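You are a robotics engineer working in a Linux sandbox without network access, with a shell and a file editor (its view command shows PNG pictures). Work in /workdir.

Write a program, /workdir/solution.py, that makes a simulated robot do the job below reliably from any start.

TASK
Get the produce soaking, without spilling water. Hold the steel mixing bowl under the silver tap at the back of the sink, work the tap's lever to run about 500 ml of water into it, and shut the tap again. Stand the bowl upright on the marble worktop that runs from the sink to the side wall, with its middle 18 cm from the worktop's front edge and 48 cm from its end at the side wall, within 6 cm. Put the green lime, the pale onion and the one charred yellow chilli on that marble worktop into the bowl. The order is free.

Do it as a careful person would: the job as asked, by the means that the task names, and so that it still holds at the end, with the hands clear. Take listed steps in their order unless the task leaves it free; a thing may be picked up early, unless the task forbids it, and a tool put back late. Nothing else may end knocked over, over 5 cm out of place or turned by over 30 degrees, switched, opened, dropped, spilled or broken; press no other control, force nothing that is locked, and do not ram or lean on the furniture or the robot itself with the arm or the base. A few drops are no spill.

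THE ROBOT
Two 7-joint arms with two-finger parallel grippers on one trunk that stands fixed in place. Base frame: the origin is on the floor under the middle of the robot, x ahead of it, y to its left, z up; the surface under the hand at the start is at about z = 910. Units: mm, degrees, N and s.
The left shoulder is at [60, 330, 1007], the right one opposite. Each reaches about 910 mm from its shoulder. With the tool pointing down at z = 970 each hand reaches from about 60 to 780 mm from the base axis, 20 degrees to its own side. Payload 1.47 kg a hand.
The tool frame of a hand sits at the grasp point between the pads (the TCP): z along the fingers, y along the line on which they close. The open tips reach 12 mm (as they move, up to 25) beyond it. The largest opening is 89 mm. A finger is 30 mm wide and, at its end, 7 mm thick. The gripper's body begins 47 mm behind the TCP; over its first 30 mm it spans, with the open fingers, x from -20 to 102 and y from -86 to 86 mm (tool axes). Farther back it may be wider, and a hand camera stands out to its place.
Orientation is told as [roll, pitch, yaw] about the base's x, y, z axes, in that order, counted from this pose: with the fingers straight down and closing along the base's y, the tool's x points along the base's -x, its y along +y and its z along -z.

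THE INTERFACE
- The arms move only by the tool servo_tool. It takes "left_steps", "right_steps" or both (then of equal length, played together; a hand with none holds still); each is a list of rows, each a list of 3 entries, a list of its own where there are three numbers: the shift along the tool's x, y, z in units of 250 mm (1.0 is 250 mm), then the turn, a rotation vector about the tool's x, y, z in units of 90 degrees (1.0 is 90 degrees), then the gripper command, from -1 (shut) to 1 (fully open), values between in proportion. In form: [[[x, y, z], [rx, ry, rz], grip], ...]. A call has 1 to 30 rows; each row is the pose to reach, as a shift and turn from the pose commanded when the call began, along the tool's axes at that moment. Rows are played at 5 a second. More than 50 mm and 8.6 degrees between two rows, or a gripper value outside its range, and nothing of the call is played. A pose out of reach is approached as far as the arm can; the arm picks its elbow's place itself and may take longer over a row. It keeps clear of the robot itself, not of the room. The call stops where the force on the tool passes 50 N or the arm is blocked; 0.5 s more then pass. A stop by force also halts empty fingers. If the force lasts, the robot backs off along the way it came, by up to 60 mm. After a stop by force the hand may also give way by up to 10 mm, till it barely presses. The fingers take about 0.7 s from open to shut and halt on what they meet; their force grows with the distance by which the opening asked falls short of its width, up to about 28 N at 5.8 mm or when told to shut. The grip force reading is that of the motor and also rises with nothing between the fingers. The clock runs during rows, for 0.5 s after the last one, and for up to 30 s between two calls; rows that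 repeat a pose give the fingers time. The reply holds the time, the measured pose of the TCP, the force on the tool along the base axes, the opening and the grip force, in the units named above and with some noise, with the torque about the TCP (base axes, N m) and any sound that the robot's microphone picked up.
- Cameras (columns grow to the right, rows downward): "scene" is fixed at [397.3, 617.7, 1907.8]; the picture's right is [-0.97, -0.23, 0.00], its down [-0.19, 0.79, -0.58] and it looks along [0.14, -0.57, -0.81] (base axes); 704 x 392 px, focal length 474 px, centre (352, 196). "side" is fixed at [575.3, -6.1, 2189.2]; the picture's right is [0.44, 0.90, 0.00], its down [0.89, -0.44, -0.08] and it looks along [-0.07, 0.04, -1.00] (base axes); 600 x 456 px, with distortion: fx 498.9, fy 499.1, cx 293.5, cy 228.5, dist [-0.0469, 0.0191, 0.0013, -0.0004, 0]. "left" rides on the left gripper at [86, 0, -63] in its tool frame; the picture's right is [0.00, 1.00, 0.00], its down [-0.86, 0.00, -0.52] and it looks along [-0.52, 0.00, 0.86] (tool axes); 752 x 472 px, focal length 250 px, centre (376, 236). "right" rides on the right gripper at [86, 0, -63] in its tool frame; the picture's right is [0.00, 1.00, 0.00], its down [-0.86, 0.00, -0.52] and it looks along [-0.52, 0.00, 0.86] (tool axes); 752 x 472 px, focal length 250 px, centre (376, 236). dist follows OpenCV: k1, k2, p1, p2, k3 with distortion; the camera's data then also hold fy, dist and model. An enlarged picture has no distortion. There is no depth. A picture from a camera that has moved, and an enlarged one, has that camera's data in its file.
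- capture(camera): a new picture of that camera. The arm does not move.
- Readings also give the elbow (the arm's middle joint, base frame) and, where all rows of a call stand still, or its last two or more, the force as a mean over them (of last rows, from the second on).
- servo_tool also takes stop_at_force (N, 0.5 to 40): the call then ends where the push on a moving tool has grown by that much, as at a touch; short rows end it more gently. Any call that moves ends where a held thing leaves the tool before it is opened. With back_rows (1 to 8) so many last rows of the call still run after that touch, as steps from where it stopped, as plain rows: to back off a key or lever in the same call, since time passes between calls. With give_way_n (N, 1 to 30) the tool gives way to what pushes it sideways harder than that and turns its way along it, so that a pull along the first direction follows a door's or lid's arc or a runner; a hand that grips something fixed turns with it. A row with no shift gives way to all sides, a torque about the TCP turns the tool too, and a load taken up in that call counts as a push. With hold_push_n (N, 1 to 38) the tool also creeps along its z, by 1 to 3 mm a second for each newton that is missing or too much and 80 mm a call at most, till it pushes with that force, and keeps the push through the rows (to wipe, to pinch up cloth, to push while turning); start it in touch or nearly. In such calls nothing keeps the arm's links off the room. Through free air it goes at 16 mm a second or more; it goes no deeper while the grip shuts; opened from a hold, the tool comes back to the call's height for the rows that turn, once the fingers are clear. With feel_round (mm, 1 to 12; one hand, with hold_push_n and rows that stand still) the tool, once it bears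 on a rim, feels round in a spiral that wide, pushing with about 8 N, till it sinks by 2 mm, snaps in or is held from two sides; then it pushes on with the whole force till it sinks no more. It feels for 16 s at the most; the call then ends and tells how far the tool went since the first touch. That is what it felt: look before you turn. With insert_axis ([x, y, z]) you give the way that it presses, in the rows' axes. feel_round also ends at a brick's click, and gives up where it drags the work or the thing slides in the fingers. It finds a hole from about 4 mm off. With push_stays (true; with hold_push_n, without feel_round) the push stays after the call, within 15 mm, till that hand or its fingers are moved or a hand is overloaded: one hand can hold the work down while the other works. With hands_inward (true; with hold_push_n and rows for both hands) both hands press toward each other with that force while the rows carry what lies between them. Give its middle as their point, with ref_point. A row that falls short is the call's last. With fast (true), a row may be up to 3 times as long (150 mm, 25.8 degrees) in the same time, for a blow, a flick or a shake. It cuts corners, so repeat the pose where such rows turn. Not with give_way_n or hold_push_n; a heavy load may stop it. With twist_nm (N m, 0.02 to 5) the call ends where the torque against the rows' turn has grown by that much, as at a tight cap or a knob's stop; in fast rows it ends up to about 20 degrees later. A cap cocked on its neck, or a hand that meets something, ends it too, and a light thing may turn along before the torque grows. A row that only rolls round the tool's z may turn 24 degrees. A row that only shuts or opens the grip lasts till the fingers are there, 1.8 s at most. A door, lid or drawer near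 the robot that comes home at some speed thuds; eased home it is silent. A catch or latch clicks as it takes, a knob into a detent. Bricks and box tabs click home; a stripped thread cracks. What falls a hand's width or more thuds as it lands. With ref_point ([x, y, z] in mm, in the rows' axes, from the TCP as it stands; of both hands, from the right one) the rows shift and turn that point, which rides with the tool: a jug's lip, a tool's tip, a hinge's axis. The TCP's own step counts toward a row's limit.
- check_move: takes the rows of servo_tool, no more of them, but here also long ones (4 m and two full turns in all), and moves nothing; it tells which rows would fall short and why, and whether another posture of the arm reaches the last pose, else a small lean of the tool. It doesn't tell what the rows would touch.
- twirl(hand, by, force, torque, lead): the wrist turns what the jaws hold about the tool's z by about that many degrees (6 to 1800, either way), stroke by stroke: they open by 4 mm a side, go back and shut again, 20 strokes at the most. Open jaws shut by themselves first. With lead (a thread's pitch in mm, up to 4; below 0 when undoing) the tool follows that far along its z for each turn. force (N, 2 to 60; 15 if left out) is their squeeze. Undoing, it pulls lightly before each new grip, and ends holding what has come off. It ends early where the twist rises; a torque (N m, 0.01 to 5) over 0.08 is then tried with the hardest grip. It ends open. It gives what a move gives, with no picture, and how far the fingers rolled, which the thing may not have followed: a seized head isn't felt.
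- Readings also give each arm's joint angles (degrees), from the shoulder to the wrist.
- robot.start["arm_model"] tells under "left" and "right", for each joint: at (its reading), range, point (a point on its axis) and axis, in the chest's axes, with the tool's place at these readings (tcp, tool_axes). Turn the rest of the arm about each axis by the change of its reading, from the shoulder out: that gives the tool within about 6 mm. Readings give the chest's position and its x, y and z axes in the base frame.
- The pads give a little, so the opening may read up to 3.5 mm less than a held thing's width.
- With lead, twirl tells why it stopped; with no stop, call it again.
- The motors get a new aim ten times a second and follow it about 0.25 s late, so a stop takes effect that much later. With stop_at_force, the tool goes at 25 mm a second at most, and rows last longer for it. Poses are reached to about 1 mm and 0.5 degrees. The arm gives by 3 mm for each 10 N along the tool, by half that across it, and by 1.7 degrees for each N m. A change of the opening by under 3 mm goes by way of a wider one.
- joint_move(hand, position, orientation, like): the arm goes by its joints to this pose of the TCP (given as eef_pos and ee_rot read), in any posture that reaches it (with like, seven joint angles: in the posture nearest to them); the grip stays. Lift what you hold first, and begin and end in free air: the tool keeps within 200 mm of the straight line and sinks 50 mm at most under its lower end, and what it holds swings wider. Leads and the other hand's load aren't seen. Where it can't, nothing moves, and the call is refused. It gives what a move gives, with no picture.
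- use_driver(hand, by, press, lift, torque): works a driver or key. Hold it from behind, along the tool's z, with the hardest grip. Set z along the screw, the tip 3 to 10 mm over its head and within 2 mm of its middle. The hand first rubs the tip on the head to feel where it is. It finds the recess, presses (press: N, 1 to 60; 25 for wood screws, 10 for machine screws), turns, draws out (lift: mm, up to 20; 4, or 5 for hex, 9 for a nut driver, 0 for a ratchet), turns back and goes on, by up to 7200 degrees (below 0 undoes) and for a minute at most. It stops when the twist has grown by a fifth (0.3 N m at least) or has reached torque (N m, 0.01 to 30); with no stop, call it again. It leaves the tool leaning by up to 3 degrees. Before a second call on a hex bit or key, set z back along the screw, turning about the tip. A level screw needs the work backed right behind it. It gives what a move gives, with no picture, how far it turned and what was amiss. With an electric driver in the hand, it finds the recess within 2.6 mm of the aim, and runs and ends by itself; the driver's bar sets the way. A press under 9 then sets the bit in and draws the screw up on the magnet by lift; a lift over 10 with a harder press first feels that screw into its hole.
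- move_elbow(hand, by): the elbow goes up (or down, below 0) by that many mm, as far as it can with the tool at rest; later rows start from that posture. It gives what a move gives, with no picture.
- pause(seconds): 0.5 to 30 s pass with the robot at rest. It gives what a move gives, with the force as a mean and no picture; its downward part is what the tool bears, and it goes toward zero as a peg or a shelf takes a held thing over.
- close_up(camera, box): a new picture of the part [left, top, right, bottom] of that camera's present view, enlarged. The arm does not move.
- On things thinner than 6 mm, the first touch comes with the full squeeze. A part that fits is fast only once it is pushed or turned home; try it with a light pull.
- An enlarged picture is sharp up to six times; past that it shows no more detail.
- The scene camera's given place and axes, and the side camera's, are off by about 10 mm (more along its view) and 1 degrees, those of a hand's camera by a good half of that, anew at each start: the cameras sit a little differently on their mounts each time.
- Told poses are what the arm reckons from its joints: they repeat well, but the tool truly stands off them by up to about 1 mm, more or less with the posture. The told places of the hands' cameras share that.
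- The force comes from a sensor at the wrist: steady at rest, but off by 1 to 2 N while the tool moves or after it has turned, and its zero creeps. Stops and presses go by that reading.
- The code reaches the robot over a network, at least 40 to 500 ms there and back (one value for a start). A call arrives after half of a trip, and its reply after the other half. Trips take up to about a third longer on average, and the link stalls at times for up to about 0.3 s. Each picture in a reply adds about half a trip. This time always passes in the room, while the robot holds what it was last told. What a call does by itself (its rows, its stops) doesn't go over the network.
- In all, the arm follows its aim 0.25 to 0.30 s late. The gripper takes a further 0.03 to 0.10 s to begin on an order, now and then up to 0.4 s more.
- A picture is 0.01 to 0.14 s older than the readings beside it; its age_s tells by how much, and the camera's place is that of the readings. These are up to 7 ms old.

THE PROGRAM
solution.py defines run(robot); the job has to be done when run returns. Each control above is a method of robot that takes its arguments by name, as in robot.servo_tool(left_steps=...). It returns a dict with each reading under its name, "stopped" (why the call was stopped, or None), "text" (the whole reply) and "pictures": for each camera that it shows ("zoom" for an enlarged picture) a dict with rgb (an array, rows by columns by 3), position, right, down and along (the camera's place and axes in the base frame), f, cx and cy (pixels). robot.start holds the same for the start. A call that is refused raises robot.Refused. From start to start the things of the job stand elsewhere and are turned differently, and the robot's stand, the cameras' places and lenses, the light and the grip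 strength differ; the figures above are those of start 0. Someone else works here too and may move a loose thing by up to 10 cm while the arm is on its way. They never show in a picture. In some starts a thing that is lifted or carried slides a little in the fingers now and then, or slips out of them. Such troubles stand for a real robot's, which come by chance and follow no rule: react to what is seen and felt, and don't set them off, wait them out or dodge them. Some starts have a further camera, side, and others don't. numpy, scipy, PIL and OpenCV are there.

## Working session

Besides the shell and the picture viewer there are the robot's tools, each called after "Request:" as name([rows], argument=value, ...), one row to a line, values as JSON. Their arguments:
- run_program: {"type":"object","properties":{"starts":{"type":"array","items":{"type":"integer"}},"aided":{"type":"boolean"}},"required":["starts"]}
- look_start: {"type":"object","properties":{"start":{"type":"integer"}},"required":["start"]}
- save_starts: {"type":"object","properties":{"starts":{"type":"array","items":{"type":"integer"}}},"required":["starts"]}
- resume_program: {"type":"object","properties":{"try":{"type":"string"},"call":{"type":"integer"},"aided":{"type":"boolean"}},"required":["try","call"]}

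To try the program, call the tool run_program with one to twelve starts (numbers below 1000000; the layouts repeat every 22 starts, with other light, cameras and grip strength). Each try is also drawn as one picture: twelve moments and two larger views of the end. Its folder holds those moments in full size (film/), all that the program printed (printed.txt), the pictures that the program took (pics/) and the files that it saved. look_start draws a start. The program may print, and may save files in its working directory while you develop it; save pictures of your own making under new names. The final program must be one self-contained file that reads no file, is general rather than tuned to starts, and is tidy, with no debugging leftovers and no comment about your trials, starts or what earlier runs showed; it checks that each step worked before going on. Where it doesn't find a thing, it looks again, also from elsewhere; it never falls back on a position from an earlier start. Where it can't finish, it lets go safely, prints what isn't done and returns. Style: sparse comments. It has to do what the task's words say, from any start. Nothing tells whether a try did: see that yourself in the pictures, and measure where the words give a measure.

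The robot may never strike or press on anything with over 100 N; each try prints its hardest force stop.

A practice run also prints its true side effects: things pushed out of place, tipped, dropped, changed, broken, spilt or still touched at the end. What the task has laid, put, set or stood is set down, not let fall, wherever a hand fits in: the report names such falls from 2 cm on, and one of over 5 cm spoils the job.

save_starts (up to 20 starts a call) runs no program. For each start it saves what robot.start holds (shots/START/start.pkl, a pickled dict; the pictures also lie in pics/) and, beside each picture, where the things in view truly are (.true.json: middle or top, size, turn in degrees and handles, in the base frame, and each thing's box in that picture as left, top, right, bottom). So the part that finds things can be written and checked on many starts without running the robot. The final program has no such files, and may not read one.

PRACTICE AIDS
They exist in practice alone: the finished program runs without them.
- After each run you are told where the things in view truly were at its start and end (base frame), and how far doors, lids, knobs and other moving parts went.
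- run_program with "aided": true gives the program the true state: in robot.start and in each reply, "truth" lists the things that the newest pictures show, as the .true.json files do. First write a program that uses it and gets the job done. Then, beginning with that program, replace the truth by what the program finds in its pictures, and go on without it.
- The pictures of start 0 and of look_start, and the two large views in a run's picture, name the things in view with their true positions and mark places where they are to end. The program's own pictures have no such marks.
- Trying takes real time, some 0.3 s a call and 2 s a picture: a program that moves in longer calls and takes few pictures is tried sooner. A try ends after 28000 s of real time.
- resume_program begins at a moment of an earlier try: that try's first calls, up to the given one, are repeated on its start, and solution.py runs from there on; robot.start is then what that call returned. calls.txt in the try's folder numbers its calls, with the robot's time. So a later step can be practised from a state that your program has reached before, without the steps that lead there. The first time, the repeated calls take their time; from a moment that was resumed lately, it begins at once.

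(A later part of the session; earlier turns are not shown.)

```bash
cd /workdir; mkdir -p tmp; cat > tmp/lst.py <<'E'
import json,glob,pickle,os
for s in range(40):
    if not os.path.exists(f'shots/{s}'): continue
    T={}
    for f in glob.glob(f'shots/{s}/pics/*.true.json'):
        for t in json.load(open(f))['things']: T[t['name']]=t
    st=pickle.load(open(f'shots/{s}/start.pkl','rb'))
    print(s, st['left_eef_pos'],st['right_eef_pos'],st['chest position'],list(st['pictures']), st['pictures']['left']['f'],st['pictures']['scene']['position'])
    for n,t in sorted(T.items()):
        print('   ',n,t.get('centre',t.get('top')),t.get('size'),t.get('yaw'),t.get('tilt'),t.get('foot_top_z',t.get('top_z')))
E
python3 tmp/lst.py
```

```text
0 [313.1, 67.0, 1269.7] [340.6, -193.7, 1269.8] [0.1, 0.1, 1007.0] ['scene', 'right', 'left', 'side'] 249.6 [ 397.3  617.7 1907.8]
    lime [686.0, -413.0, 934.0] None None None 957.0
    onion [708.0, -298.0, 949.0] [74.0, 74.0, 78.0] 102.0 0 [910.0, 988.0]
    roasted chilli [355.0, -305.0, 920.0] [88.0, 33.0, 21.0] 103.0 6 [907.0, 933.0]
    sink unit worktop [585.0, -270.0, 910.0] [577.0, 596.0] -90.0 None None
    steel mixing bowl [541.0, -62.0, 972.0] [260.0, 256.0, 125.0] 8.0 0 [910.0, 1035.0]
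1 [460.1, 46.3, 1259.8] [254.8, -194.9, 1299.2] [-0.0, 0.0, 1007.0] ['scene', 'right', 'left', 'side'] 249.6 [ 411.1 1068.6 1905. ]
    lime [699.0, -491.0, 934.0] None None None 957.0
    onion [886.0, -274.0, 949.0] [74.0, 74.0, 78.0] 88.0 0 [910.0, 988.0]
    roasted chilli [534.0, -562.0, 920.0] [88.0, 33.0, 21.0] 76.0 6 [907.0, 933.0]
    sink unit worktop [685.0, -320.0, 910.0] [577.0, 596.0] -90.0 None None
    steel mixing bowl [573.0, -246.0, 972.0] [260.0, 256.0, 125.0] -92.0 0 [910.0, 1035.0]
2 [374.4, 115.4, 1226.0] [327.6, -214.2, 1274.3] [0.0, -0.0, 1007.0] ['scene', 'right', 'left', 'side'] 249.6 [ 610.9  615.6 1871.8]
    lime [821.0, -212.0, 934.0] None None None 957.0
    onion [793.0, -332.0, 949.0] [74.0, 74.0, 78.0] 94.0 0 [910.0, 988.0]
    roasted chilli [461.0, -337.0, 920.0] [88.0, 33.0, 21.0] -17.0 6 [907.0, 933.0]
    sink unit worktop [685.0, -320.0, 910.0] [577.0, 596.0] -90.0 None None
    steel mixing bowl [592.0, -130.0, 972.0] [260.0, 256.0, 125.0] -90.0 0 [910.0, 1035.0]
3 [307.8, 90.7, 1290.0] [267.6, -176.6, 1327.4] [0.0, 0.0, 1006.9] ['scene', 'right', 'left', 'side'] 249.6 [ 419.7 1007.7 2011.1]
    lime [785.0, -230.0, 934.0] None None None 957.0
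    onion [589.0, -437.0, 949.0] [74.0, 74.0, 78.0] -118.0 0 [910.0, 988.0]
    roasted chilli [458.0, -486.0, 920.0] [88.0, 33.0, 21.0] -62.0 6 [907.0, 933.0]
    sink unit worktop [635.0, -270.0, 910.0] [577.0, 596.0] -90.0 None None
    steel mixing bowl [541.0, -80.0, 972.0] [260.0, 256.0, 125.0] -90.0 0 [910.0, 1035.0]
4 [376.6, 105.5, 1226.4] [353.1, -169.7, 1265.1] [0.2, -0.0, 1007.2] ['scene', 'right', 'left', 'side'] 249.6 [ 596.6  703.6 1850.6]
    lime [746.0, -192.0, 934.0] None None None 957.0
    onion [717.0, -373.0, 949.0] [74.0, 74.0, 78.0] -144.0 0 [910.0, 988.0]
    roasted chilli [421.0, -403.0, 920.0] [88.0, 33.0, 21.0] 12.0 6 [907.0, 933.0]
    sink unit worktop [635.0, -269.0, 910.0] [577.0, 596.0] -90.0 None None
    steel mixing bowl [473.0, -79.0, 972.0] [260.0, 256.0, 125.0] -4.0 0 [910.0, 1035.0]
5 [380.1, 93.2, 1226.1] [263.8, -182.0, 1292.8] [-0.0, 0.0, 1007.0] ['scene', 'right', 'left', 'side'] 249.6 [ 414.1  588.  1899.8]
    lime [748.0, -337.0, 934.0] None None None 957.0
    onion [839.0, -293.0, 949.0] [74.0, 74.0, 78.0] -15.0 0 [910.0, 988.0]
    roasted chilli [470.0, -509.0, 920.0] [88.0, 33.0, 21.0] -58.0 6 [907.0, 933.0]
    sink unit worktop [635.0, -319.0, 910.0] [577.0, 596.0] -90.0 None None
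    steel mixing bowl [499.0, -125.0, 972.0] [260.0, 256.0, 125.0] -99.0 0 [910.0, 1035.0]
6 [382.4, 86.9, 1225.8] [328.9, -212.0, 1281.0] [-0.1, 0.1, 1006.9] ['scene', 'right', 'left', 'side'] 249.6 [ 184.7 1109.  1810.4]
    lime [431.0, -433.0, 934.0] None None None 957.0
    onion [643.0, -391.0, 949.0] [74.0, 74.0, 78.0] -12.0 0 [910.0, 988.0]
    roasted chilli [542.0, -433.0, 920.0] [88.0, 33.0, 21.0] 45.0 6 [907.0, 933.0]
    sink unit worktop [635.0, -270.0, 910.0] [577.0, 596.0] -90.0 None None
    steel mixing bowl [474.0, -80.0, 972.0] [260.0, 256.0, 125.0] -90.0 0 [910.0, 1035.0]
7 [459.1, 60.2, 1225.9] [228.0, -224.9, 1319.9] [-0.2, -0.2, 1007.0] ['scene', 'right', 'left', 'side'] 249.6 [ 272.5  179.1 2130.3]
    lime [642.0, -534.0, 934.0] None None None 957.0
    onion [847.0, -400.0, 949.0] [74.0, 74.0, 78.0] -64.0 0 [910.0, 988.0]
    roasted chilli [486.0, -532.0, 920.0] [88.0, 33.0, 21.0] 79.0 6 [907.0, 933.0]
    sink unit worktop [635.0, -319.0, 910.0] [577.0, 596.0] -90.0 None None
    steel mixing bowl [531.0, -212.0, 972.0] [260.0, 256.0, 125.0] -9.0 0 [910.0, 1035.0]
    tap spout [797.0, 268.0, 1182.0] None None None None
8 [461.9, 26.6, 1226.2] [252.2, -197.3, 1305.3] [0.0, -0.0, 1007.1] ['scene', 'right', 'left', 'side'] 249.6 [ 671.6 -383.2 2174.6]
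    lime [447.0, -361.0, 934.0] None None None 957.0
    onion [646.0, -461.0, 949.0] [74.0, 74.0, 78.0] 125.0 0 [910.0, 988.0]
    roasted chilli [366.0, -554.0, 920.0] [88.0, 33.0, 21.0] 135.0 6 [907.0, 933.0]
    sink unit worktop [635.0, -320.0, 910.0] [577.0, 596.0] -90.0 None None
    steel mixing bowl [696.0, -155.0, 972.0] [260.0, 256.0, 125.0] -13.0 0 [910.0, 1035.0]
    tap spout [797.0, 268.0, 1182.0] None None None None
9 [311.2, 74.2, 1264.4] [278.6, -158.3, 1320.6] [-0.2, 0.0, 1006.9] ['scene', 'right', 'left', 'side'] 249.6 [ 824.4 -325.2 2142.4]
    lime [486.0, -279.0, 934.0] None None None 957.0
    onion [579.0, -356.0, 949.0] [74.0, 74.0, 78.0] 100.0 0 [910.0, 988.0]
    roasted chilli [692.0, -291.0, 920.0] [88.0, 33.0, 21.0] 111.0 6 [907.0, 933.0]
    sink unit worktop [685.0, -220.0, 910.0] [577.0, 596.0] -90.0 None None
    steel mixing bowl [731.0, -92.0, 972.0] [260.0, 256.0, 125.0] -5.0 0 [910.0, 1035.0]
10 [389.3, 43.7, 1284.0] [290.8, -262.1, 1305.1] [-0.2, -0.0, 1006.9] ['scene', 'right', 'left', 'side'] 249.6 [ 431.3 1085.2 1965.3]
    lime [713.0, -385.0, 934.0] None None None 957.0
    onion [655.0, -495.0, 949.0] [74.0, 74.0, 78.0] 61.0 0 [910.0, 988.0]
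    roasted chilli [520.0, -510.0, 920.0] [88.0, 33.0, 21.0] -61.0 6 [907.0, 933.0]
    sink unit worktop [635.0, -269.0, 910.0] [577.0, 596.0] -90.0 None None
    steel mixing bowl [443.0, -113.0, 972.0] [260.0, 256.0, 125.0] -71.0 0 [910.0, 1035.0]
11 [312.5, 73.1, 1246.7] [294.0, -127.6, 1272.6] [-0.1, 0.1, 1007.1] ['scene', 'right', 'left', 'side'] 249.6 [ 596.3  682.6 1848.5]
    lime [568.0, -327.0, 934.0] None None None 957.0
    onion [797.0, -150.0, 949.0] [74.0, 74.0, 78.0] 135.0 0 [910.0, 988.0]
    roasted chilli [354.0, -338.0, 920.0] [88.0, 33.0, 21.0] 100.0 6 [907.0, 933.0]
    sink unit worktop [635.0, -270.0, 910.0] [577.0, 596.0] -90.0 None None
    steel mixing bowl [531.0, -80.0, 972.0] [260.0, 256.0, 125.0] -90.0 0 [910.0, 1035.0]
12 [376.0, 107.9, 1225.6] [293.0, -129.7, 1277.7] [0.0, -0.1, 1007.1] ['scene', 'right', 'left', 'side'] 249.6 [ 671.6  644.3 1930.1]
    lime [500.0, -388.0, 934.0] None None None 957.0
    onion [843.0, -226.0, 949.0] [74.0, 74.0, 78.0] -177.0 0 [910.0, 988.0]
    roasted chilli [362.0, -353.0, 920.0] [88.0, 33.0, 21.0] -28.0 6 [907.0, 933.0]
    sink unit worktop [635.0, -220.0, 910.0] [577.0, 596.0] -90.0 None None
    steel mixing bowl [527.0, -28.0, 972.0] [260.0, 256.0, 125.0] 170.0 0 [910.0, 1035.0]
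13 [383.4, 79.7, 1225.8] [297.2, -255.4, 1253.8] [-0.1, 0.1, 1007.0] ['scene', 'right', 'left', 'side'] 249.6 [ 844.5  476.  1994.8]
    lime [723.0, -519.0, 934.0] None None None 957.0
    onion [934.0, -278.0, 949.0] [74.0, 74.0, 78.0] 49.0 0 [910.0, 988.0]
    roasted chilli [545.0, -472.0, 920.0] [88.0, 33.0, 21.0] -15.0 6 [907.0, 933.0]
    sink unit worktop [685.0, -320.0, 910.0] [577.0, 596.0] -90.0 None None
    steel mixing bowl [646.0, -214.0, 972.0] [260.0, 256.0, 125.0] -92.0 0 [910.0, 1035.0]
14 [309.8, 81.7, 1268.7] [256.1, -191.3, 1313.6] [-0.0, -0.1, 1006.9] ['scene', 'right', 'left', 'side'] 249.6 [ 432.7 1045.8 1969.7]
    lime [639.0, -435.0, 934.0] None None None 957.0
    onion [624.0, -530.0, 949.0] [74.0, 74.0, 78.0] -99.0 0 [910.0, 988.0]
    roasted chilli [409.0, -383.0, 920.0] [88.0, 33.0, 21.0] 166.0 6 [907.0, 933.0]
    sink unit worktop [635.0, -270.0, 910.0] [577.0, 596.0] -90.0 None None
    steel mixing bowl [566.0, -94.0, 972.0] [260.0, 256.0, 125.0] -93.0 0 [910.0, 1035.0]
15 [381.3, 85.0, 1226.1] [335.8, -202.9, 1225.1] [0.1, -0.1, 1006.9] ['scene', 'right', 'left', 'side'] 249.6 [ 226.2 1079.5 1901.5]
    lime [248.0, -389.0, 934.0] None None None 957.0
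    onion [652.0, -241.0, 949.0] [74.0, 74.0, 78.0] -20.0 0 [910.0, 988.0]
    roasted chilli [361.0, -387.0, 920.0] [88.0, 33.0, 21.0] 59.0 6 [907.0, 933.0]
    sink unit worktop [535.0, -269.0, 910.0] [577.0, 596.0] -90.0 None None
    steel mixing bowl [408.0, -103.0, 972.0] [260.0, 256.0, 125.0] 25.0 0 [910.0, 1035.0]
    tap spout [697.0, 318.0, 1182.0] None None None None
16 [379.6, 95.1, 1226.0] [285.1, -146.2, 1300.6] [-0.1, 0.2, 1007.2] ['scene', 'right', 'left', 'side'] 249.6 [ 520.8  770.  1824.5]
    lime [430.0, -411.0, 934.0] None None None 957.0
    onion [556.0, -382.0, 949.0] [74.0, 74.0, 78.0] -3.0 0 [910.0, 988.0]
    roasted chilli [455.0, -276.0, 920.0] [88.0, 33.0, 21.0] -44.0 6 [907.0, 933.0]
    sink unit worktop [635.0, -220.0, 910.0] [577.0, 596.0] -90.0 None None
    steel mixing bowl [488.0, -30.0, 972.0] [260.0, 256.0, 125.0] -179.0 0 [910.0, 1035.0]
17 [302.0, 107.2, 1266.7] [320.4, -224.7, 1255.3] [-0.1, -0.0, 1007.2] ['scene', 'right', 'left', 'side'] 249.6 [ 368.9  681.4 1817. ]
    lime [671.0, -466.0, 934.0] None None None 957.0
    onion [779.0, -274.0, 949.0] [74.0, 74.0, 78.0] 155.0 0 [910.0, 988.0]
    roasted chilli [477.0, -372.0, 920.0] [88.0, 33.0, 21.0] 87.0 6 [907.0, 933.0]
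    sink unit worktop [685.0, -270.0, 910.0] [577.0, 596.0] -90.0 None None
    steel mixing bowl [586.0, -80.0, 972.0] [260.0, 256.0, 125.0] -90.0 0 [910.0, 1035.0]
18 [387.5, 56.4, 1225.9] [300.1, -252.0, 1275.8] [0.1, -0.0, 1006.8] ['scene', 'right', 'left', 'side'] 249.6 [ 473.2  700.4 1793.7]
    lime [548.0, -389.0, 934.0] None None None 957.0
    onion [704.0, -480.0, 949.0] [74.0, 74.0, 78.0] 173.0 0 [910.0, 988.0]
    roasted chilli [374.0, -372.0, 920.0] [88.0, 33.0, 21.0] 50.0 6 [907.0, 933.0]
    sink unit worktop [635.0, -319.0, 910.0] [577.0, 596.0] -90.0 None None
    steel mixing bowl [644.0, -125.0, 972.0] [260.0, 256.0, 125.0] 0.0 0 [910.0, 1035.0]
19 [383.7, 78.4, 1225.8] [349.4, -177.7, 1226.1] [-0.1, 0.1, 1007.0] ['scene', 'right', 'left', 'side'] 249.6 [ 431.5  823.4 1645.4]
    lime [487.0, -273.0, 934.0] None None None 957.0
    onion [552.0, -369.0, 949.0] [74.0, 74.0, 78.0] 51.0 0 [910.0, 988.0]
    roasted chilli [421.0, -476.0, 920.0] [88.0, 33.0, 21.0] -76.0 6 [907.0, 933.0]
    sink unit worktop [685.0, -270.0, 910.0] [577.0, 596.0] -90.0 None None
    steel mixing bowl [594.0, -80.0, 972.0] [260.0, 256.0, 125.0] -90.0 0 [910.0, 1035.0]
20 [298.2, 117.3, 1307.5] [293.4, -129.0, 1297.1] [-0.0, -0.1, 1006.9] ['scene', 'right', 'left', 'side'] 249.6 [ 355.2  951.5 2074.9]
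    lime [573.0, -340.0, 934.0] None None None 957.0
    onion [829.0, -119.0, 949.0] [74.0, 74.0, 78.0] 142.0 0 [910.0, 988.0]
    roasted chilli [498.0, -477.0, 920.0] [88.0, 33.0, 21.0] 30.0 6 [907.0, 933.0]
    sink unit worktop [685.0, -270.0, 910.0] [577.0, 596.0] -90.0 None None
    steel mixing bowl [483.0, -56.0, 972.0] [260.0, 256.0, 125.0] 180.0 0 [910.0, 1035.0]
21 [372.0, 122.9, 1226.2] [286.3, -143.2, 1293.5] [0.0, -0.2, 1007.2] ['scene', 'right', 'left', 'side'] 249.6 [ 544.9  812.2 2255.3]
    lime [481.0, -343.0, 934.0] None None None 957.0
    onion [604.0, -321.0, 949.0] [74.0, 74.0, 78.0] -112.0 0 [910.0, 988.0]
    roasted chilli [333.0, -396.0, 920.0] [88.0, 33.0, 21.0] 73.0 6 [907.0, 933.0]
    sink unit worktop [585.0, -220.0, 910.0] [577.0, 596.0] -90.0 None None
    steel mixing bowl [469.0, 3.0, 972.0] [260.0, 256.0, 125.0] 1.0 0 [910.0, 1035.0]
22 [382.9, 81.7, 1225.2] [266.7, -178.3, 1294.7] [0.2, -0.1, 1007.0] ['scene', 'right', 'left', 'side'] 249.6 [ 380.5 1423.5 2111.8]
    lime [686.0, -413.0, 934.0] None None None 957.0
    onion [708.0, -298.0, 949.0] [74.0, 74.0, 78.0] 102.0 0 [910.0, 988.0]
    roasted chilli [355.0, -305.0, 920.0] [88.0, 33.0, 21.0] 103.0 6 [907.0, 933.0]
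    sink unit worktop [585.0, -269.0, 910.0] [577.0, 596.0] -90.0 None None
    steel mixing bowl [541.0, -62.0, 972.0] [260.0, 256.0, 125.0] 8.0 0 [910.0, 1035.0]
    tap spout [747.0, 318.0, 1182.0] None None None None
23 [391.3, 14.6, 1283.0] [304.1, -245.9, 1271.8] [-0.0, -0.0, 1006.9] ['scene', 'right', 'left', 'side'] 249.6 [ 366.   625.  1849.1]
    lime [699.0, -490.0, 934.0] None None None 957.0
    onion [886.0, -274.0, 949.0] [74.0, 74.0, 78.0] 88.0 0 [910.0, 988.0]
    roasted chilli [534.0, -562.0, 920.0] [88.0, 33.0, 21.0] 76.0 6 [907.0, 933.0]
    sink unit worktop [685.0, -319.0, 910.0] [577.0, 596.0] -90.0 None None
    steel mixing bowl [573.0, -246.0, 972.0] [260.0, 256.0, 125.0] -92.0 0 [910.0, 1035.0]
24 [315.2, 58.1, 1225.9] [272.1, -169.1, 1290.5] [-0.0, -0.1, 1007.0] ['scene', 'right', 'left', 'side'] 249.6 [ 426.4  749.4 1694.4]
    lime [821.0, -212.0, 934.0] None None None 957.0
    onion [793.0, -332.0, 949.0] [74.0, 74.0, 78.0] 94.0 0 [910.0, 988.0]
    roasted chilli [461.0, -337.0, 920.0] [88.0, 33.0, 21.0] -17.0 6 [907.0, 933.0]
    sink unit worktop [685.0, -319.0, 910.0] [577.0, 596.0] -90.0 None None
    steel mixing bowl [592.0, -130.0, 972.0] [260.0, 256.0, 125.0] -90.0 0 [910.0, 1035.0]
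25 [315.3, 55.5, 1225.8] [283.3, -149.6, 1297.3] [0.0, -0.1, 1007.0] ['scene', 'right', 'left', 'side'] 249.6 [ 297.7  857.1 2138.5]
    lime [785.0, -230.0, 934.0] None None None 957.0
    onion [589.0, -437.0, 949.0] [74.0, 74.0, 78.0] -118.0 0 [910.0, 988.0]
    roasted chilli [458.0, -486.0, 920.0] [88.0, 33.0, 21.0] -62.0 6 [907.0, 933.0]
    sink unit worktop [635.0, -270.0, 910.0] [577.0, 596.0] -90.0 None None
    steel mixing bowl [541.0, -80.0, 972.0] [260.0, 256.0, 125.0] -90.0 0 [910.0, 1035.0]
26 [380.5, 90.8, 1226.5] [316.0, -231.0, 1256.1] [-0.1, 0.1, 1007.0] ['scene', 'right', 'left', 'side'] 249.6 [ 489.7 1133.6 1846.6]
    lime [746.0, -192.0, 934.0] None None None 957.0
    onion [717.0, -373.0, 949.0] [74.0, 74.0, 78.0] -144.0 0 [910.0, 988.0]
    roasted chilli [421.0, -403.0, 920.0] [88.0, 33.0, 21.0] 12.0 6 [907.0, 933.0]
    sink unit worktop [635.0, -270.0, 910.0] [577.0, 596.0] -90.0 None None
    steel mixing bowl [473.0, -79.0, 972.0] [260.0, 256.0, 125.0] -4.0 0 [910.0, 1035.0]
27 [460.2, 48.1, 1226.5] [325.7, -217.2, 1266.6] [-0.1, -0.0, 1007.0] ['scene', 'right', 'left', 'side'] 249.6 [ 653.9  510.8 1983.5]
    lime [748.0, -337.0, 934.0] None None None 957.0
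    onion [839.0, -293.0, 949.0] [74.0, 74.0, 78.0] -15.0 0 [910.0, 988.0]
    roasted chilli [470.0, -509.0, 920.0] [88.0, 33.0, 21.0] -58.0 6 [907.0, 933.0]
    sink unit worktop [635.0, -320.0, 910.0] [577.0, 596.0] -90.0 None None
    steel mixing bowl [499.0, -125.0, 972.0] [260.0, 256.0, 125.0] -99.0 0 [910.0, 1035.0]
    tap spout [797.0, 268.0, 1182.0] None None None None
28 [310.7, 77.5, 1270.6] [271.4, -169.8, 1305.0] [0.1, 0.2, 1007.0] ['scene', 'right', 'left', 'side'] 249.6 [ 440.4  604.1 1951.7]
    lime [431.0, -433.0, 934.0] None None None 957.0
    onion [643.0, -391.0, 949.0] [74.0, 74.0, 78.0] -12.0 0 [910.0, 988.0]
    roasted chilli [542.0, -433.0, 920.0] [88.0, 33.0, 21.0] 45.0 6 [907.0, 933.0]
    sink unit worktop [635.0, -270.0, 910.0] [577.0, 596.0] -90.0 None None
    steel mixing bowl [474.0, -80.0, 972.0] [260.0, 256.0, 125.0] -90.0 0 [910.0, 1035.0]
29 [314.6, 59.6, 1246.5] [306.2, -243.3, 1259.2] [-0.0, 0.2, 1007.2] ['scene', 'right', 'left', 'side'] 249.6 [ 613.5  589.5 1938.4]
    lime [642.0, -534.0, 934.0] None None None 957.0
    onion [847.0, -400.0, 949.0] [74.0, 74.0, 78.0] -64.0 0 [910.0, 988.0]
    roasted chilli [486.0, -532.0, 920.0] [88.0, 33.0, 21.0] 79.0 6 [907.0, 933.0]
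    sink unit worktop [635.0, -320.0, 910.0] [577.0, 596.0] -90.0 None None
    steel mixing bowl [531.0, -212.0, 972.0] [260.0, 256.0, 125.0] -8.0 0 [910.0, 1035.0]
30 [387.7, 52.5, 1255.5] [266.8, -177.8, 1315.3] [-0.0, 0.1, 1006.9] ['scene', 'right', 'left', 'side'] 249.6 [ 485.7  811.4 1649.9]
    lime [447.0, -361.0, 934.0] None None None 957.0
    onion [646.0, -461.0, 949.0] [74.0, 74.0, 78.0] 125.0 0 [910.0, 988.0]
    roasted chilli [366.0, -554.0, 920.0] [88.0, 33.0, 21.0] 135.0 6 [907.0, 933.0]
    sink unit worktop [635.0, -320.0, 910.0] [577.0, 596.0] -90.0 None None
    steel mixing bowl [696.0, -155.0, 972.0] [260.0, 256.0, 125.0] -13.0 0 [910.0, 1035.0]
31 [370.2, 127.6, 1226.1] [278.5, -158.6, 1295.1] [-0.0, 0.1, 1007.1] ['scene', 'right', 'left', 'side'] 249.6 [ 604.  -392.4 2139.7]
    lime [486.0, -279.0, 934.0] None None None 957.0
    onion [579.0, -356.0, 949.0] [74.0, 74.0, 78.0] 100.0 0 [910.0, 988.0]
    roasted chilli [692.0, -291.0, 920.0] [88.0, 33.0, 21.0] 111.0 6 [907.0, 933.0]
    sink unit worktop [685.0, -220.0, 910.0] [577.0, 596.0] -90.0 None None
    steel mixing bowl [731.0, -92.0, 972.0] [260.0, 256.0, 125.0] -5.0 0 [910.0, 1035.0]
32 [310.8, 77.9, 1287.5] [320.3, -225.4, 1226.2] [0.2, -0.1, 1006.9] ['scene', 'right', 'left', 'side'] 249.6 [ 293.1  761.5 2266. ]
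    lime [713.0, -385.0, 934.0] None None None 957.0
    onion [655.0, -495.0, 949.0] [74.0, 74.0, 78.0] 61.0 0 [910.0, 988.0]
    roasted chilli [520.0, -510.0, 920.0] [88.0, 33.0, 21.0] -61.0 6 [907.0, 933.0]
    sink unit worktop [635.0, -270.0, 910.0] [577.0, 596.0] -90.0 None None
    steel mixing bowl [443.0, -113.0, 972.0] [260.0, 256.0, 125.0] -71.0 0 [910.0, 1035.0]
33 [372.2, 122.1, 1225.9] [323.1, -221.1, 1283.9] [-0.1, -0.1, 1007.0] ['scene', 'right', 'left', 'side'] 249.6 [ 652.6  618.4 1911.1]
    lime [568.0, -327.0, 934.0] None None None 957.0
    onion [797.0, -150.0, 949.0] [74.0, 74.0, 78.0] 135.0 0 [910.0, 988.0]
    roasted chilli [354.0, -337.0, 920.0] [88.0, 33.0, 21.0] 100.0 6 [907.0, 933.0]
    sink unit worktop [635.0, -269.0, 910.0] [577.0, 596.0] -90.0 None None
    steel mixing bowl [531.0, -80.0, 972.0] [260.0, 256.0, 125.0] -90.0 0 [910.0, 1035.0]
34 [294.8, 125.5, 1297.5] [274.5, -165.0, 1300.8] [-0.0, -0.0, 1007.1] ['scene', 'right', 'left', 'side'] 249.6 [ 796.   587.9 1955.6]
    lime [500.0, -388.0, 934.0] None None None 957.0
    onion [843.0, -226.0, 949.0] [74.0, 74.0, 78.0] -177.0 0 [910.0, 988.0]
    roasted chilli [362.0, -353.0, 920.0] [88.0, 33.0, 21.0] -28.0 6 [907.0, 933.0]
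    sink unit worktop [635.0, -220.0, 910.0] [577.0, 596.0] -90.0 None None
    steel mixing bowl [527.0, -28.0, 972.0] [260.0, 256.0, 125.0] 170.0 0 [910.0, 1035.0]
35 [318.5, 34.0, 1225.6] [266.4, -178.5, 1313.7] [0.1, 0.0, 1007.1] ['scene', 'right', 'left', 'side'] 249.6 [ 486.4  793.6 1676.2]
    lime [723.0, -519.0, 934.0] None None None 957.0
    onion [934.0, -278.0, 949.0] [74.0, 74.0, 78.0] 49.0 0 [910.0, 988.0]
    roasted chilli [545.0, -472.0, 920.0] [88.0, 33.0, 21.0] -15.0 6 [907.0, 933.0]
    sink unit worktop [685.0, -320.0, 910.0] [577.0, 596.0] -90.0 None None
    steel mixing bowl [646.0, -214.0, 972.0] [260.0, 256.0, 125.0] -92.0 0 [910.0, 1035.0]
36 [389.1, 37.7, 1297.1] [319.7, -225.5, 1225.8] [-0.1, 0.0, 1007.1] ['scene', 'right', 'left', 'side'] 249.6 [ 449.4  828.7 1649.4]
    lime [639.0, -435.0, 934.0] None None None 957.0
    onion [624.0, -530.0, 949.0] [74.0, 74.0, 78.0] -99.0 0 [910.0, 988.0]
    roasted chilli [409.0, -383.0, 920.0] [88.0, 33.0, 21.0] 166.0 6 [907.0, 933.0]
    sink unit worktop [635.0, -270.0, 910.0] [577.0, 596.0] -90.0 None None
    steel mixing bowl [566.0, -94.0, 972.0] [260.0, 256.0, 125.0] -93.0 0 [910.0, 1035.0]
37 [377.4, 104.0, 1226.3] [336.0, -201.1, 1226.2] [0.0, 0.1, 1007.2] ['scene', 'right', 'left'] 249.6 [ 666.1 -140.  2185.7]
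    lime [248.0, -389.0, 934.0] None None None 957.0
    onion [652.0, -241.0, 949.0] [74.0, 74.0, 78.0] -20.0 0 [910.0, 988.0]
    roasted chilli [361.0, -387.0, 920.0] [88.0, 33.0, 21.0] 59.0 6 [907.0, 933.0]
    sink unit worktop [535.0, -269.0, 910.0] [577.0, 596.0] -90.0 None None
    steel mixing bowl [408.0, -103.0, 972.0] [260.0, 256.0, 125.0] 25.0 0 [910.0, 1035.0]
    tap spout [697.0, 318.0, 1182.0] None None None None
38 [299.4, 114.2, 1282.8] [337.7, -199.1, 1250.7] [-0.1, -0.0, 1007.1] ['scene', 'right', 'left', 'side'] 249.6 [ 675.8  622.2 1966.1]
    lime [430.0, -411.0, 934.0] None None None 957.0
    onion [556.0, -382.0, 949.0] [74.0, 74.0, 78.0] -3.0 0 [910.0, 988.0]
    roasted chilli [455.0, -276.0, 920.0] [88.0, 33.0, 21.0] -44.0 6 [907.0, 933.0]
    sink unit worktop [635.0, -220.0, 910.0] [577.0, 596.0] -90.0 None None
    steel mixing bowl [488.0, -30.0, 972.0] [260.0, 256.0, 125.0] -179.0 0 [910.0, 1035.0]
39 [381.4, 89.6, 1226.5] [274.4, -165.7, 1324.4] [0.1, 0.0, 1006.8] ['scene', 'right', 'left', 'side'] 249.6 [ 449.1  872.9 2167.1]
    lime [671.0, -466.0, 934.0] None None None 957.0
    onion [779.0, -274.0, 949.0] [74.0, 74.0, 78.0] 155.0 0 [910.0, 988.0]
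    roasted chilli [477.0, -372.0, 920.0] [88.0, 33.0, 21.0] 87.0 6 [907.0, 933.0]
    sink unit worktop [685.0, -270.0, 910.0] [577.0, 596.0] -90.0 None None
    steel mixing bowl [586.0, -80.0, 972.0] [260.0, 256.0, 125.0] -90.0 0 [910.0, 1035.0]
```

```bash
cd /workdir; cat > tmp/mont.py <<'E'
import sys,cv2,numpy as np
def mont(files,cols,out,w=None):
    ims=[cv2.imread(f) if isinstance(f,str) else f for f in files]
    if w: ims=[cv2.resize(i,(w,int(i.shape[0]*w/i.shape[1])),interpolation=cv2.INTER_AREA) for i in ims]
    H=max(i.shape[0] for i in ims);W=max(i.shape[1] for i in ims)
    rows=(len(ims)+cols-1)//cols
    M=np.zeros((rows*H,cols*W,3),np.uint8)
    for k,i in enumerate(ims): M[k//cols*H:k//cols*H+i.shape[0],k%cols*W:k%cols*W+i.shape[1]]=i
    cv2.imwrite(out,M)
if __name__=='__main__':
    mont(sys.argv[4:],int(sys.argv[2]),sys.argv[1],int(sys.argv[3]) or None)
E
python3 tmp/mont.py tmp/m1.png 3 600 shots/{1,2,7,8,9,13,15,22,27}/pics/000_scene.png; python3 tmp/mont.py tmp/m2.png 3 600 shots/{1,2,7,8,9,13,15,22,27}/pics/000_right.png; grep -l spout shots/*/pics/*.true.json | head; cat shots/7/pics/000_scene.true.json
```

```text
shots/15/pics/000_left.true.json
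shots/15/pics/000_right.true.json
shots/15/pics/000_scene.true.json
shots/15/pics/000_side.true.json
shots/22/pics/000_left.true.json
shots/22/pics/000_right.true.json
shots/22/pics/000_scene.true.json
shots/22/pics/000_side.true.json
shots/27/pics/000_left.true.json
shots/27/pics/000_right.true.json
{"time_s": 0.0, "things": [{"name": "steel mixing bowl", "centre": [531.0, -212.0, 972.0], "size": [260.0, 256.0, 125.0], "yaw": -9.0, "tilt": 0, "foot_top_z": [910.0, 1035.0], "box": [354, 129, 439, 209]}, {"name": "sink unit worktop", "top": [635.0, -319.0, 910.0], "size": [577.0, 596.0], "yaw": -90.0}, {"name": "roasted chilli", "centre": [486.0, -532.0, 920.0], "size": [88.0, 33.0, 21.0], "yaw": 79.0, "tilt": 6, "foot_top_z": [907.0, 933.0], "box": [460, 131, 484, 144]}, {"name": "lime", "centre": [642.0, -534.0, 934.0], "corners": [[665.0, -549.0, 930.0], [648.0, -507.0, 936.0], [619.0, -521.0, 929.0], [636.0, -561.0, 931.0]], "top_z": 957.0, "box": [436, 95, 451, 111]}, {"name": "onion", "centre": [847.0, -400.0, 949.0], "size": [74.0, 74.0, 78.0], "yaw": -64.0, "tilt": 0, "foot_top_z": [910.0, 988.0], "box": [367, 72, 387, 93]}, {"name": "tap spout", "centre": [797.0, 268.0, 1182.0], "handles": [[685.0, 268.0, 1146.0]], "moves": "turns", "axis": [0.0, 0.0, 1.0], "pivot": [875.0, 268.0, 1002.0], "now": 0.0, "shut_open": [0.0, 60.0], "box": [173, 147, 232, 219]}]}
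```

View /workdir/tmp/m1.png

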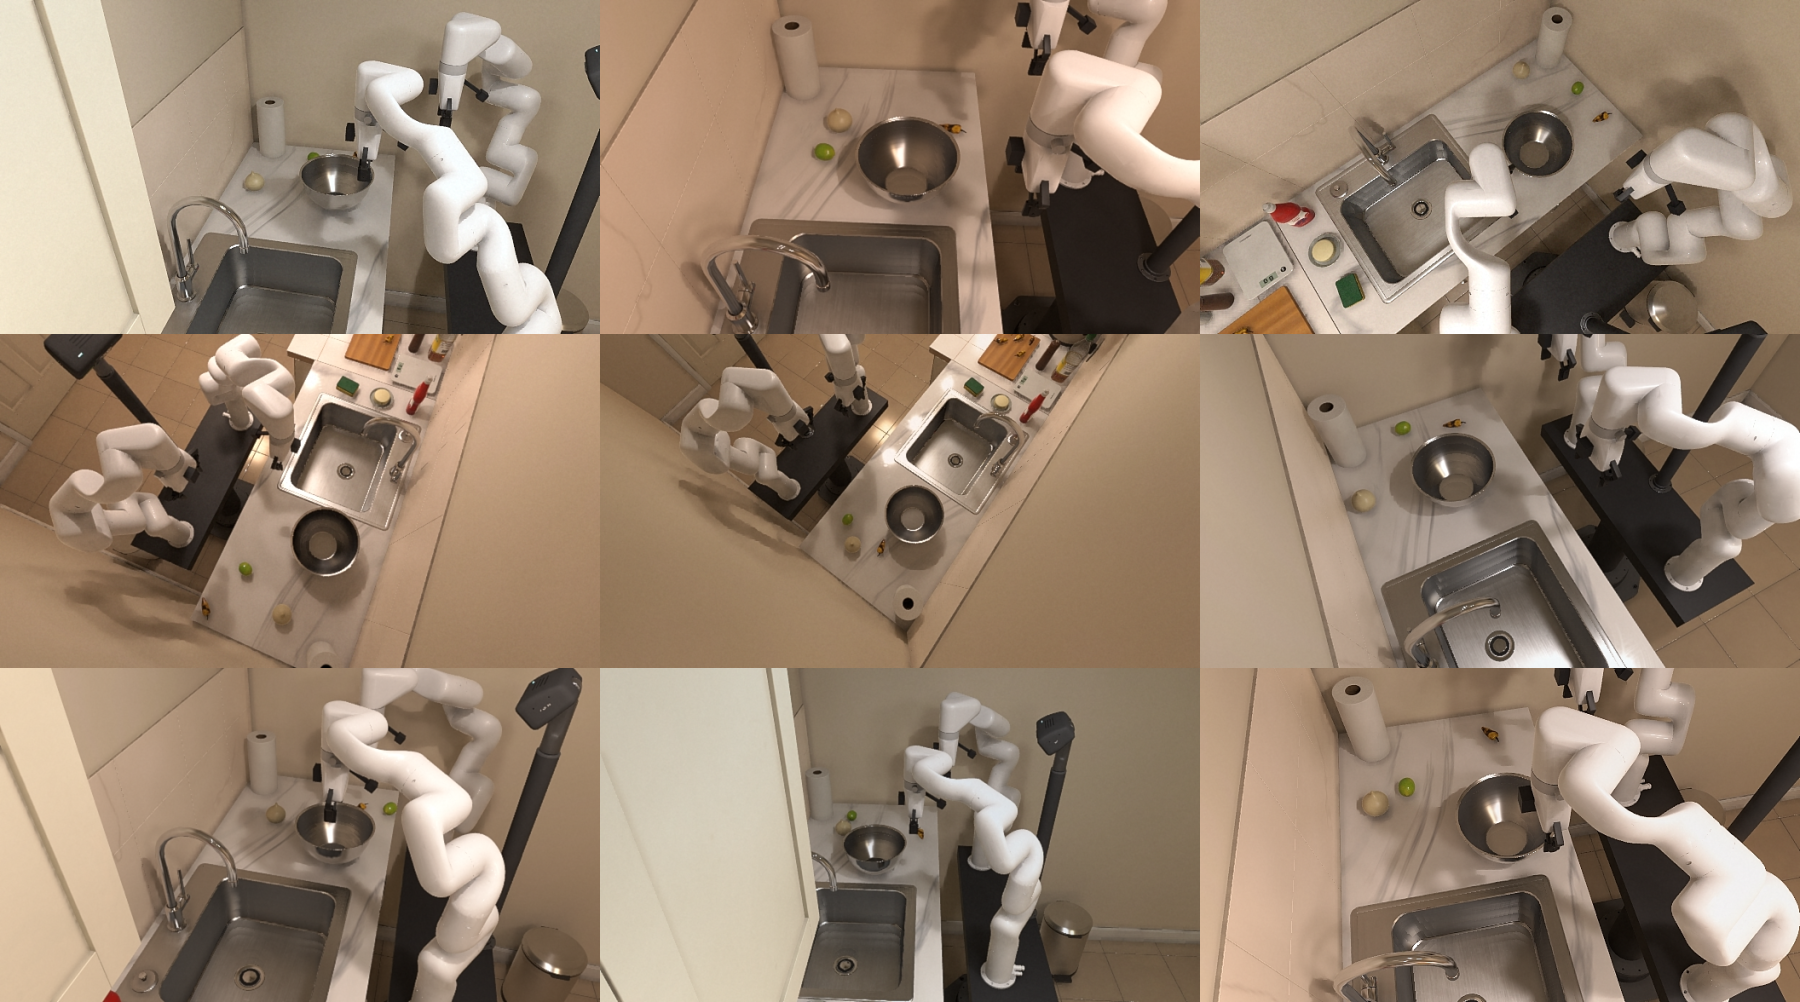

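View /workdir/tmp/m2.png

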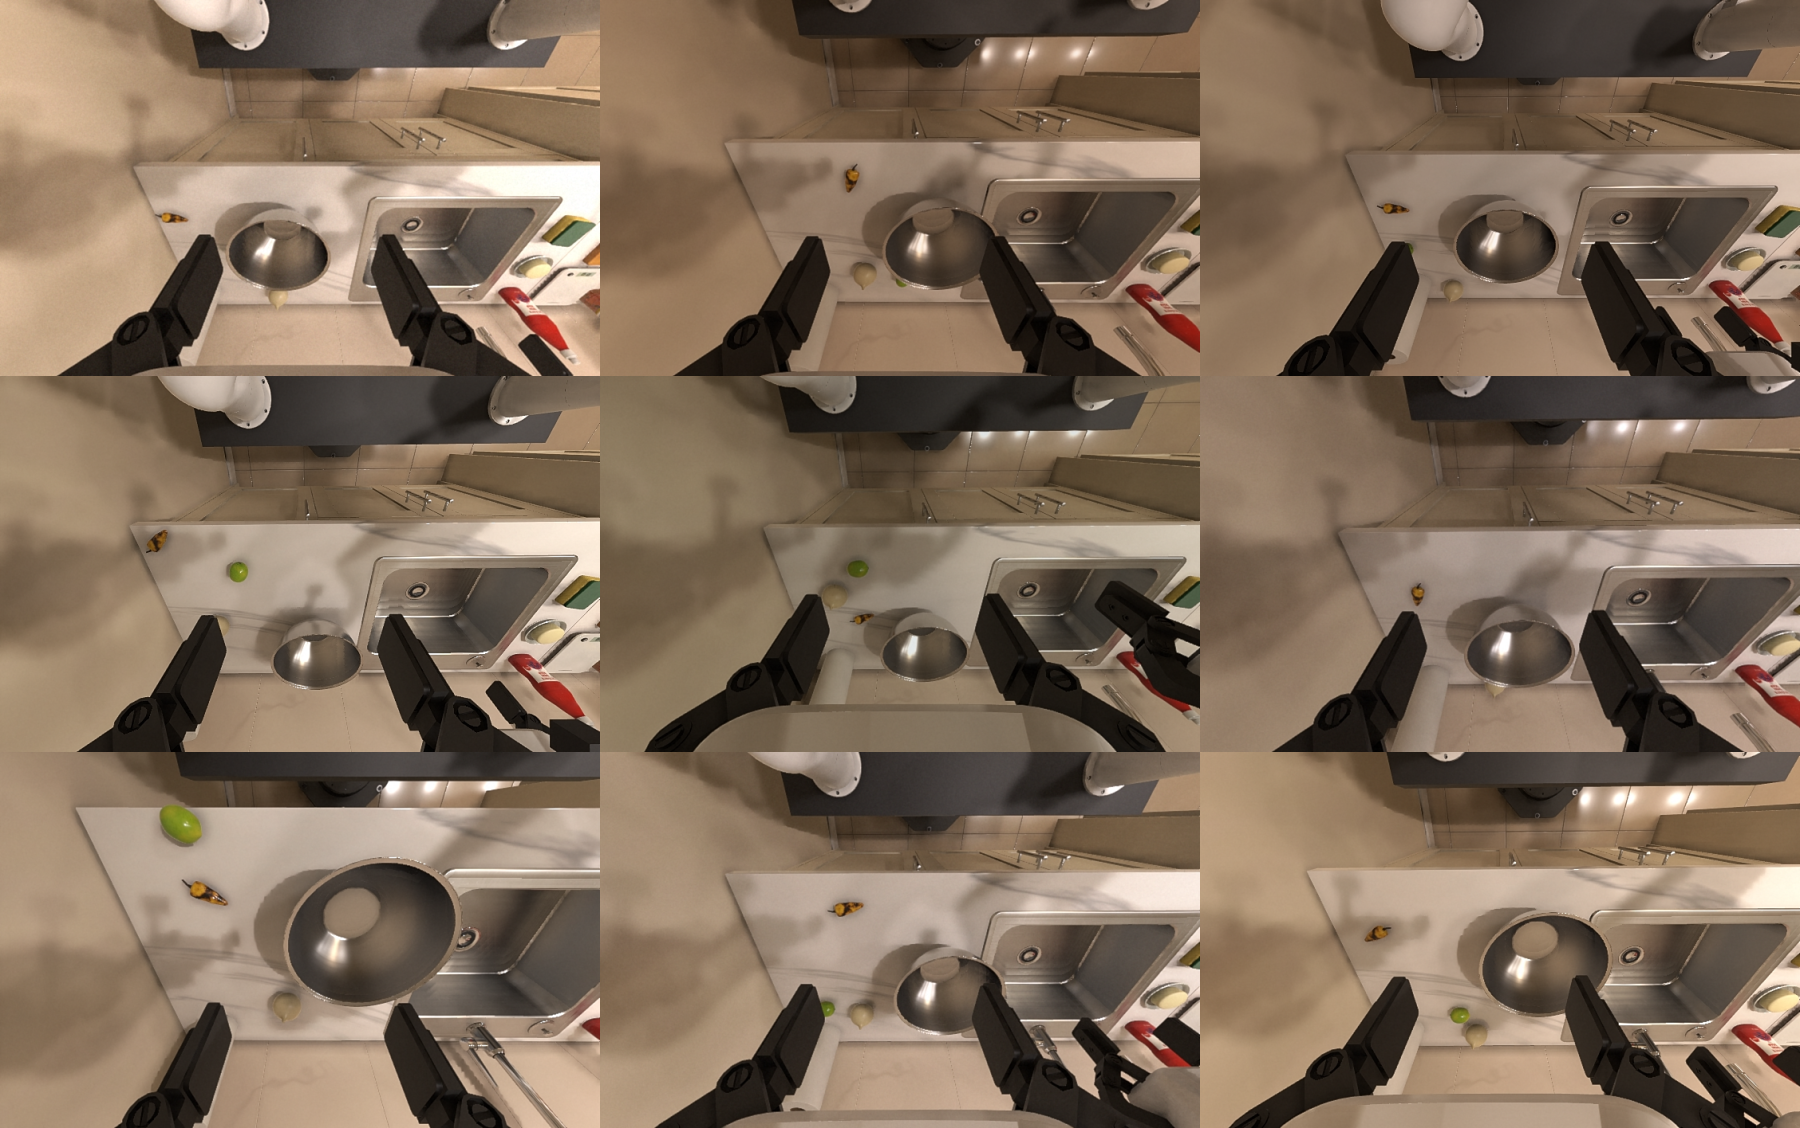

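```bash
cd /workdir; cat > solution.py <<'E'
import numpy as np, json
def proj(p,P):
    d=np.array(P)-p['position']; z=d@p['along']
    return p['cx']+p['f']*(d@p['right'])/z, p['cy']+p['f']*(d@p['down'])/z
def run(robot):
    s=robot.start
    print(s.get('truth'))
    for cam in ('scene','side'):
        for P,r in (([800,300,1080],85),([825,290,1000],40),([541,-62,990],75),(s['left_eef_pos'],90)):
            u,v=proj(s['pictures'][cam],P)
            h,w=s['pictures'][cam]['rgb'].shape[:2]
            r_=robot.close_up(camera=cam,box=[int(max(0,u-r)),int(max(0,v-r)),int(min(w,u+r)),int(min(h,v+r))])
            print(r_['text'], {k:(v if k!='rgb' else v.shape) for k,v in r_['pictures']['zoom'].items()})
    print(r_.keys())
    rows=[[[-k*10/250,k*2/250,0],[0,0,0],1] for k in range(1,21)]
    r=robot.servo_tool(left_steps=rows)
    print(r['text'], r.keys(), list(r['pictures']), r.get('truth'))
    r=robot.capture(camera='left')
    print(r['text'], r.get('truth'))
    r=robot.check_move(left_steps=[[[-1,0,0],[0,0,0],1],[[-2,0,0],[0,0,0],1]])
    print(r)
    r=robot.pause(seconds=1)
    print(r)
E
```

```text
(no output)
```

Request:
run_program(starts=[0], aided=true)

```text
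start 0: the program ran to its end; ended at 9 s after 12 calls; force stops 0; side effects: none; picture: runs/003_start0/film.png
truly, at the start (base frame, mm): steel mixing bowl middle [541.0, -62.0, 972.0], turned 8.0 degrees; sink unit worktop top [585.0, -270.0, 910.0], turned -90.0 degrees; roasted chilli middle [355.0, -305.0, 920.0], turned 103.0 degrees; lime middle [686.0, -413.0, 934.0]; onion middle [708.0, -298.0, 949.0], turned 102.0 degrees
truly, at the end (base frame, mm): steel mixing bowl middle [541.0, -62.0, 972.0], turned 8.0 degrees; sink unit worktop top [585.0, -270.0, 910.0], turned -90.0 degrees; roasted chilli middle [355.0, -305.0, 920.0], turned 103.0 degrees; lime middle [686.0, -413.0, 934.0]; onion middle [708.0, -298.0, 949.0], turned 102.0 degrees; tap spout middle [747.0, 318.0, 1182.0], turned to 0.0 degrees (shut 0.0, open 60.0)
truly, parts that move: tap spout turns from 0 (shut) to 60 (open) degrees: 0 at the start, 0 to 0 on the way, 0 at the end
_ee_rot: [0.0, 0.0, 0.0]\nleft_contact_force: [-0.1, 0.4, 0.1]\nleft_mean force: [-0.1, 0.23, 0.25]\nleft_wrist_torque: [-0.06, -0.02, 0.0]\nleft_opening: 88.8\nleft_finger_force: 0.1\nleft_joint angles: [28.8, 29.2, -1.2, 21.4, 0.8, 129.4, -151.8]\nleft_elbow: [225.9, 240.0, 1237.0]\nright_eef_pos: [340.6, -193.7, 1269.8]\nright_ee_rot: [-0.1, 0.1, -0.1]\nright_contact_force: [0.0, -0.1, 0.0]\nright_mean force: [-0.03, -0.13, -0.02]\nright_wrist_torque: [0.01, 0.0, 0.0]\nright_opening: 88.8\nright_finger_force: 0.1\nright_joint angles: [71.9, -22.3, -28.7, 82.7, -11.8, 116.7, -140.3]\nright_elbow: [62.9, -402.9, 1296.0]\nchest position: [0.1, 0.1, 1007.0]\nchest axes: [[1.0, 0.0, 0.0], [0.0, 1.0, 0.0], [0.0, 0.0, 1.0]]', 'time': 9.1, 'left_eef_pos': [482.1, 101.8, 1267.8], 'left_ee_rot':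 [0.0, 0.0, 0.0], 'left_contact_force': [-0.1, 0.4, 0.1], 'left_mean force': [-0.1, 0.23, 0.25], 'left_wrist_torque': [-0.06, -0.02, 0.0], 'left_opening': 88.8, 'left_finger_force': 0.1, 'left_joint angles': [28.8, 29.2, -1.2, 21.4, 0.8, 129.4, -151.8], 'left_elbow': [225.9, 240.0, 1237.0], 'right_eef_pos': [340.6, -193.7, 1269.8], 'right_ee_rot': [-0.1, 0.1, -0.1], 'right_contact_force': [0.0, -0.1, 0.0], 'right_mean force': [-0.03, -0.13, -0.02], 'right_wrist_torque': [0.01, 0.0, 0.0], 'right_opening': 88.8, 'right_finger_force': 0.1, 'right_joint angles': [71.9, -22.3, -28.7, 82.7, -11.8, 116.7, -140.3], 'right_elbow': [62.9, -402.9, 1296.0], 'chest position': [0.1, 0.1, 1007.0], 'chest axes': [[1.0, 0.0, 0.0], [0.0, 1.0, 0.0], [0.0, 0.0, 1.0]], 'truth': [{'name': 'steel mixing bowl', 'centre': [541.0, -62.0, 972.0], 'size': [260.0, 256.0, 125.0], 'yaw': 8.0, 'tilt': 0, 'foot_top_z': [910.0, 1035.0]}, {'name': 'sink unit worktop', 'top': [585.0, -270.0, 910.0], 'size': [577.0, 596.0], 'yaw': -90.0}, {'name': 'roasted chilli', 'centre': [355.0, -305.0, 920.0], 'size': [88.0, 33.0, 21.0], 'yaw': 103.0, 'tilt': 6, 'foot_top_z': [907.0, 933.0]}, {'name': 'lime', 'centre': [686.0, -413.0, 934.0], 'corners': [[704.0, -392.0, 936.0], [671.0, -390.0, 929.0], [668.0, -434.0, 931.0], [698.0, -437.0, 930.0]], 'top_z': 957.0}, {'name': 'onion', 'centre': [708.0, -298.0, 949.0], 'size': [74.0, 74.0, 78.0], 'yaw': 102.0, 'tilt': 0, 'foot_top_z': [910.0, 988.0]}, {'name': 'tap spout', 'centre': [747.0, 318.0, 1182.0], 'handles': [[635.0, 318.0, 1146.0]], 'moves': 'turns', 'axis': [0.0, 0.0, 1.0], 'pivot': [825.0, 318.0, 1002.0], 'now': 0.0, 'shut_open': [0.0, 60.0]}], 'pictures': {}}
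```

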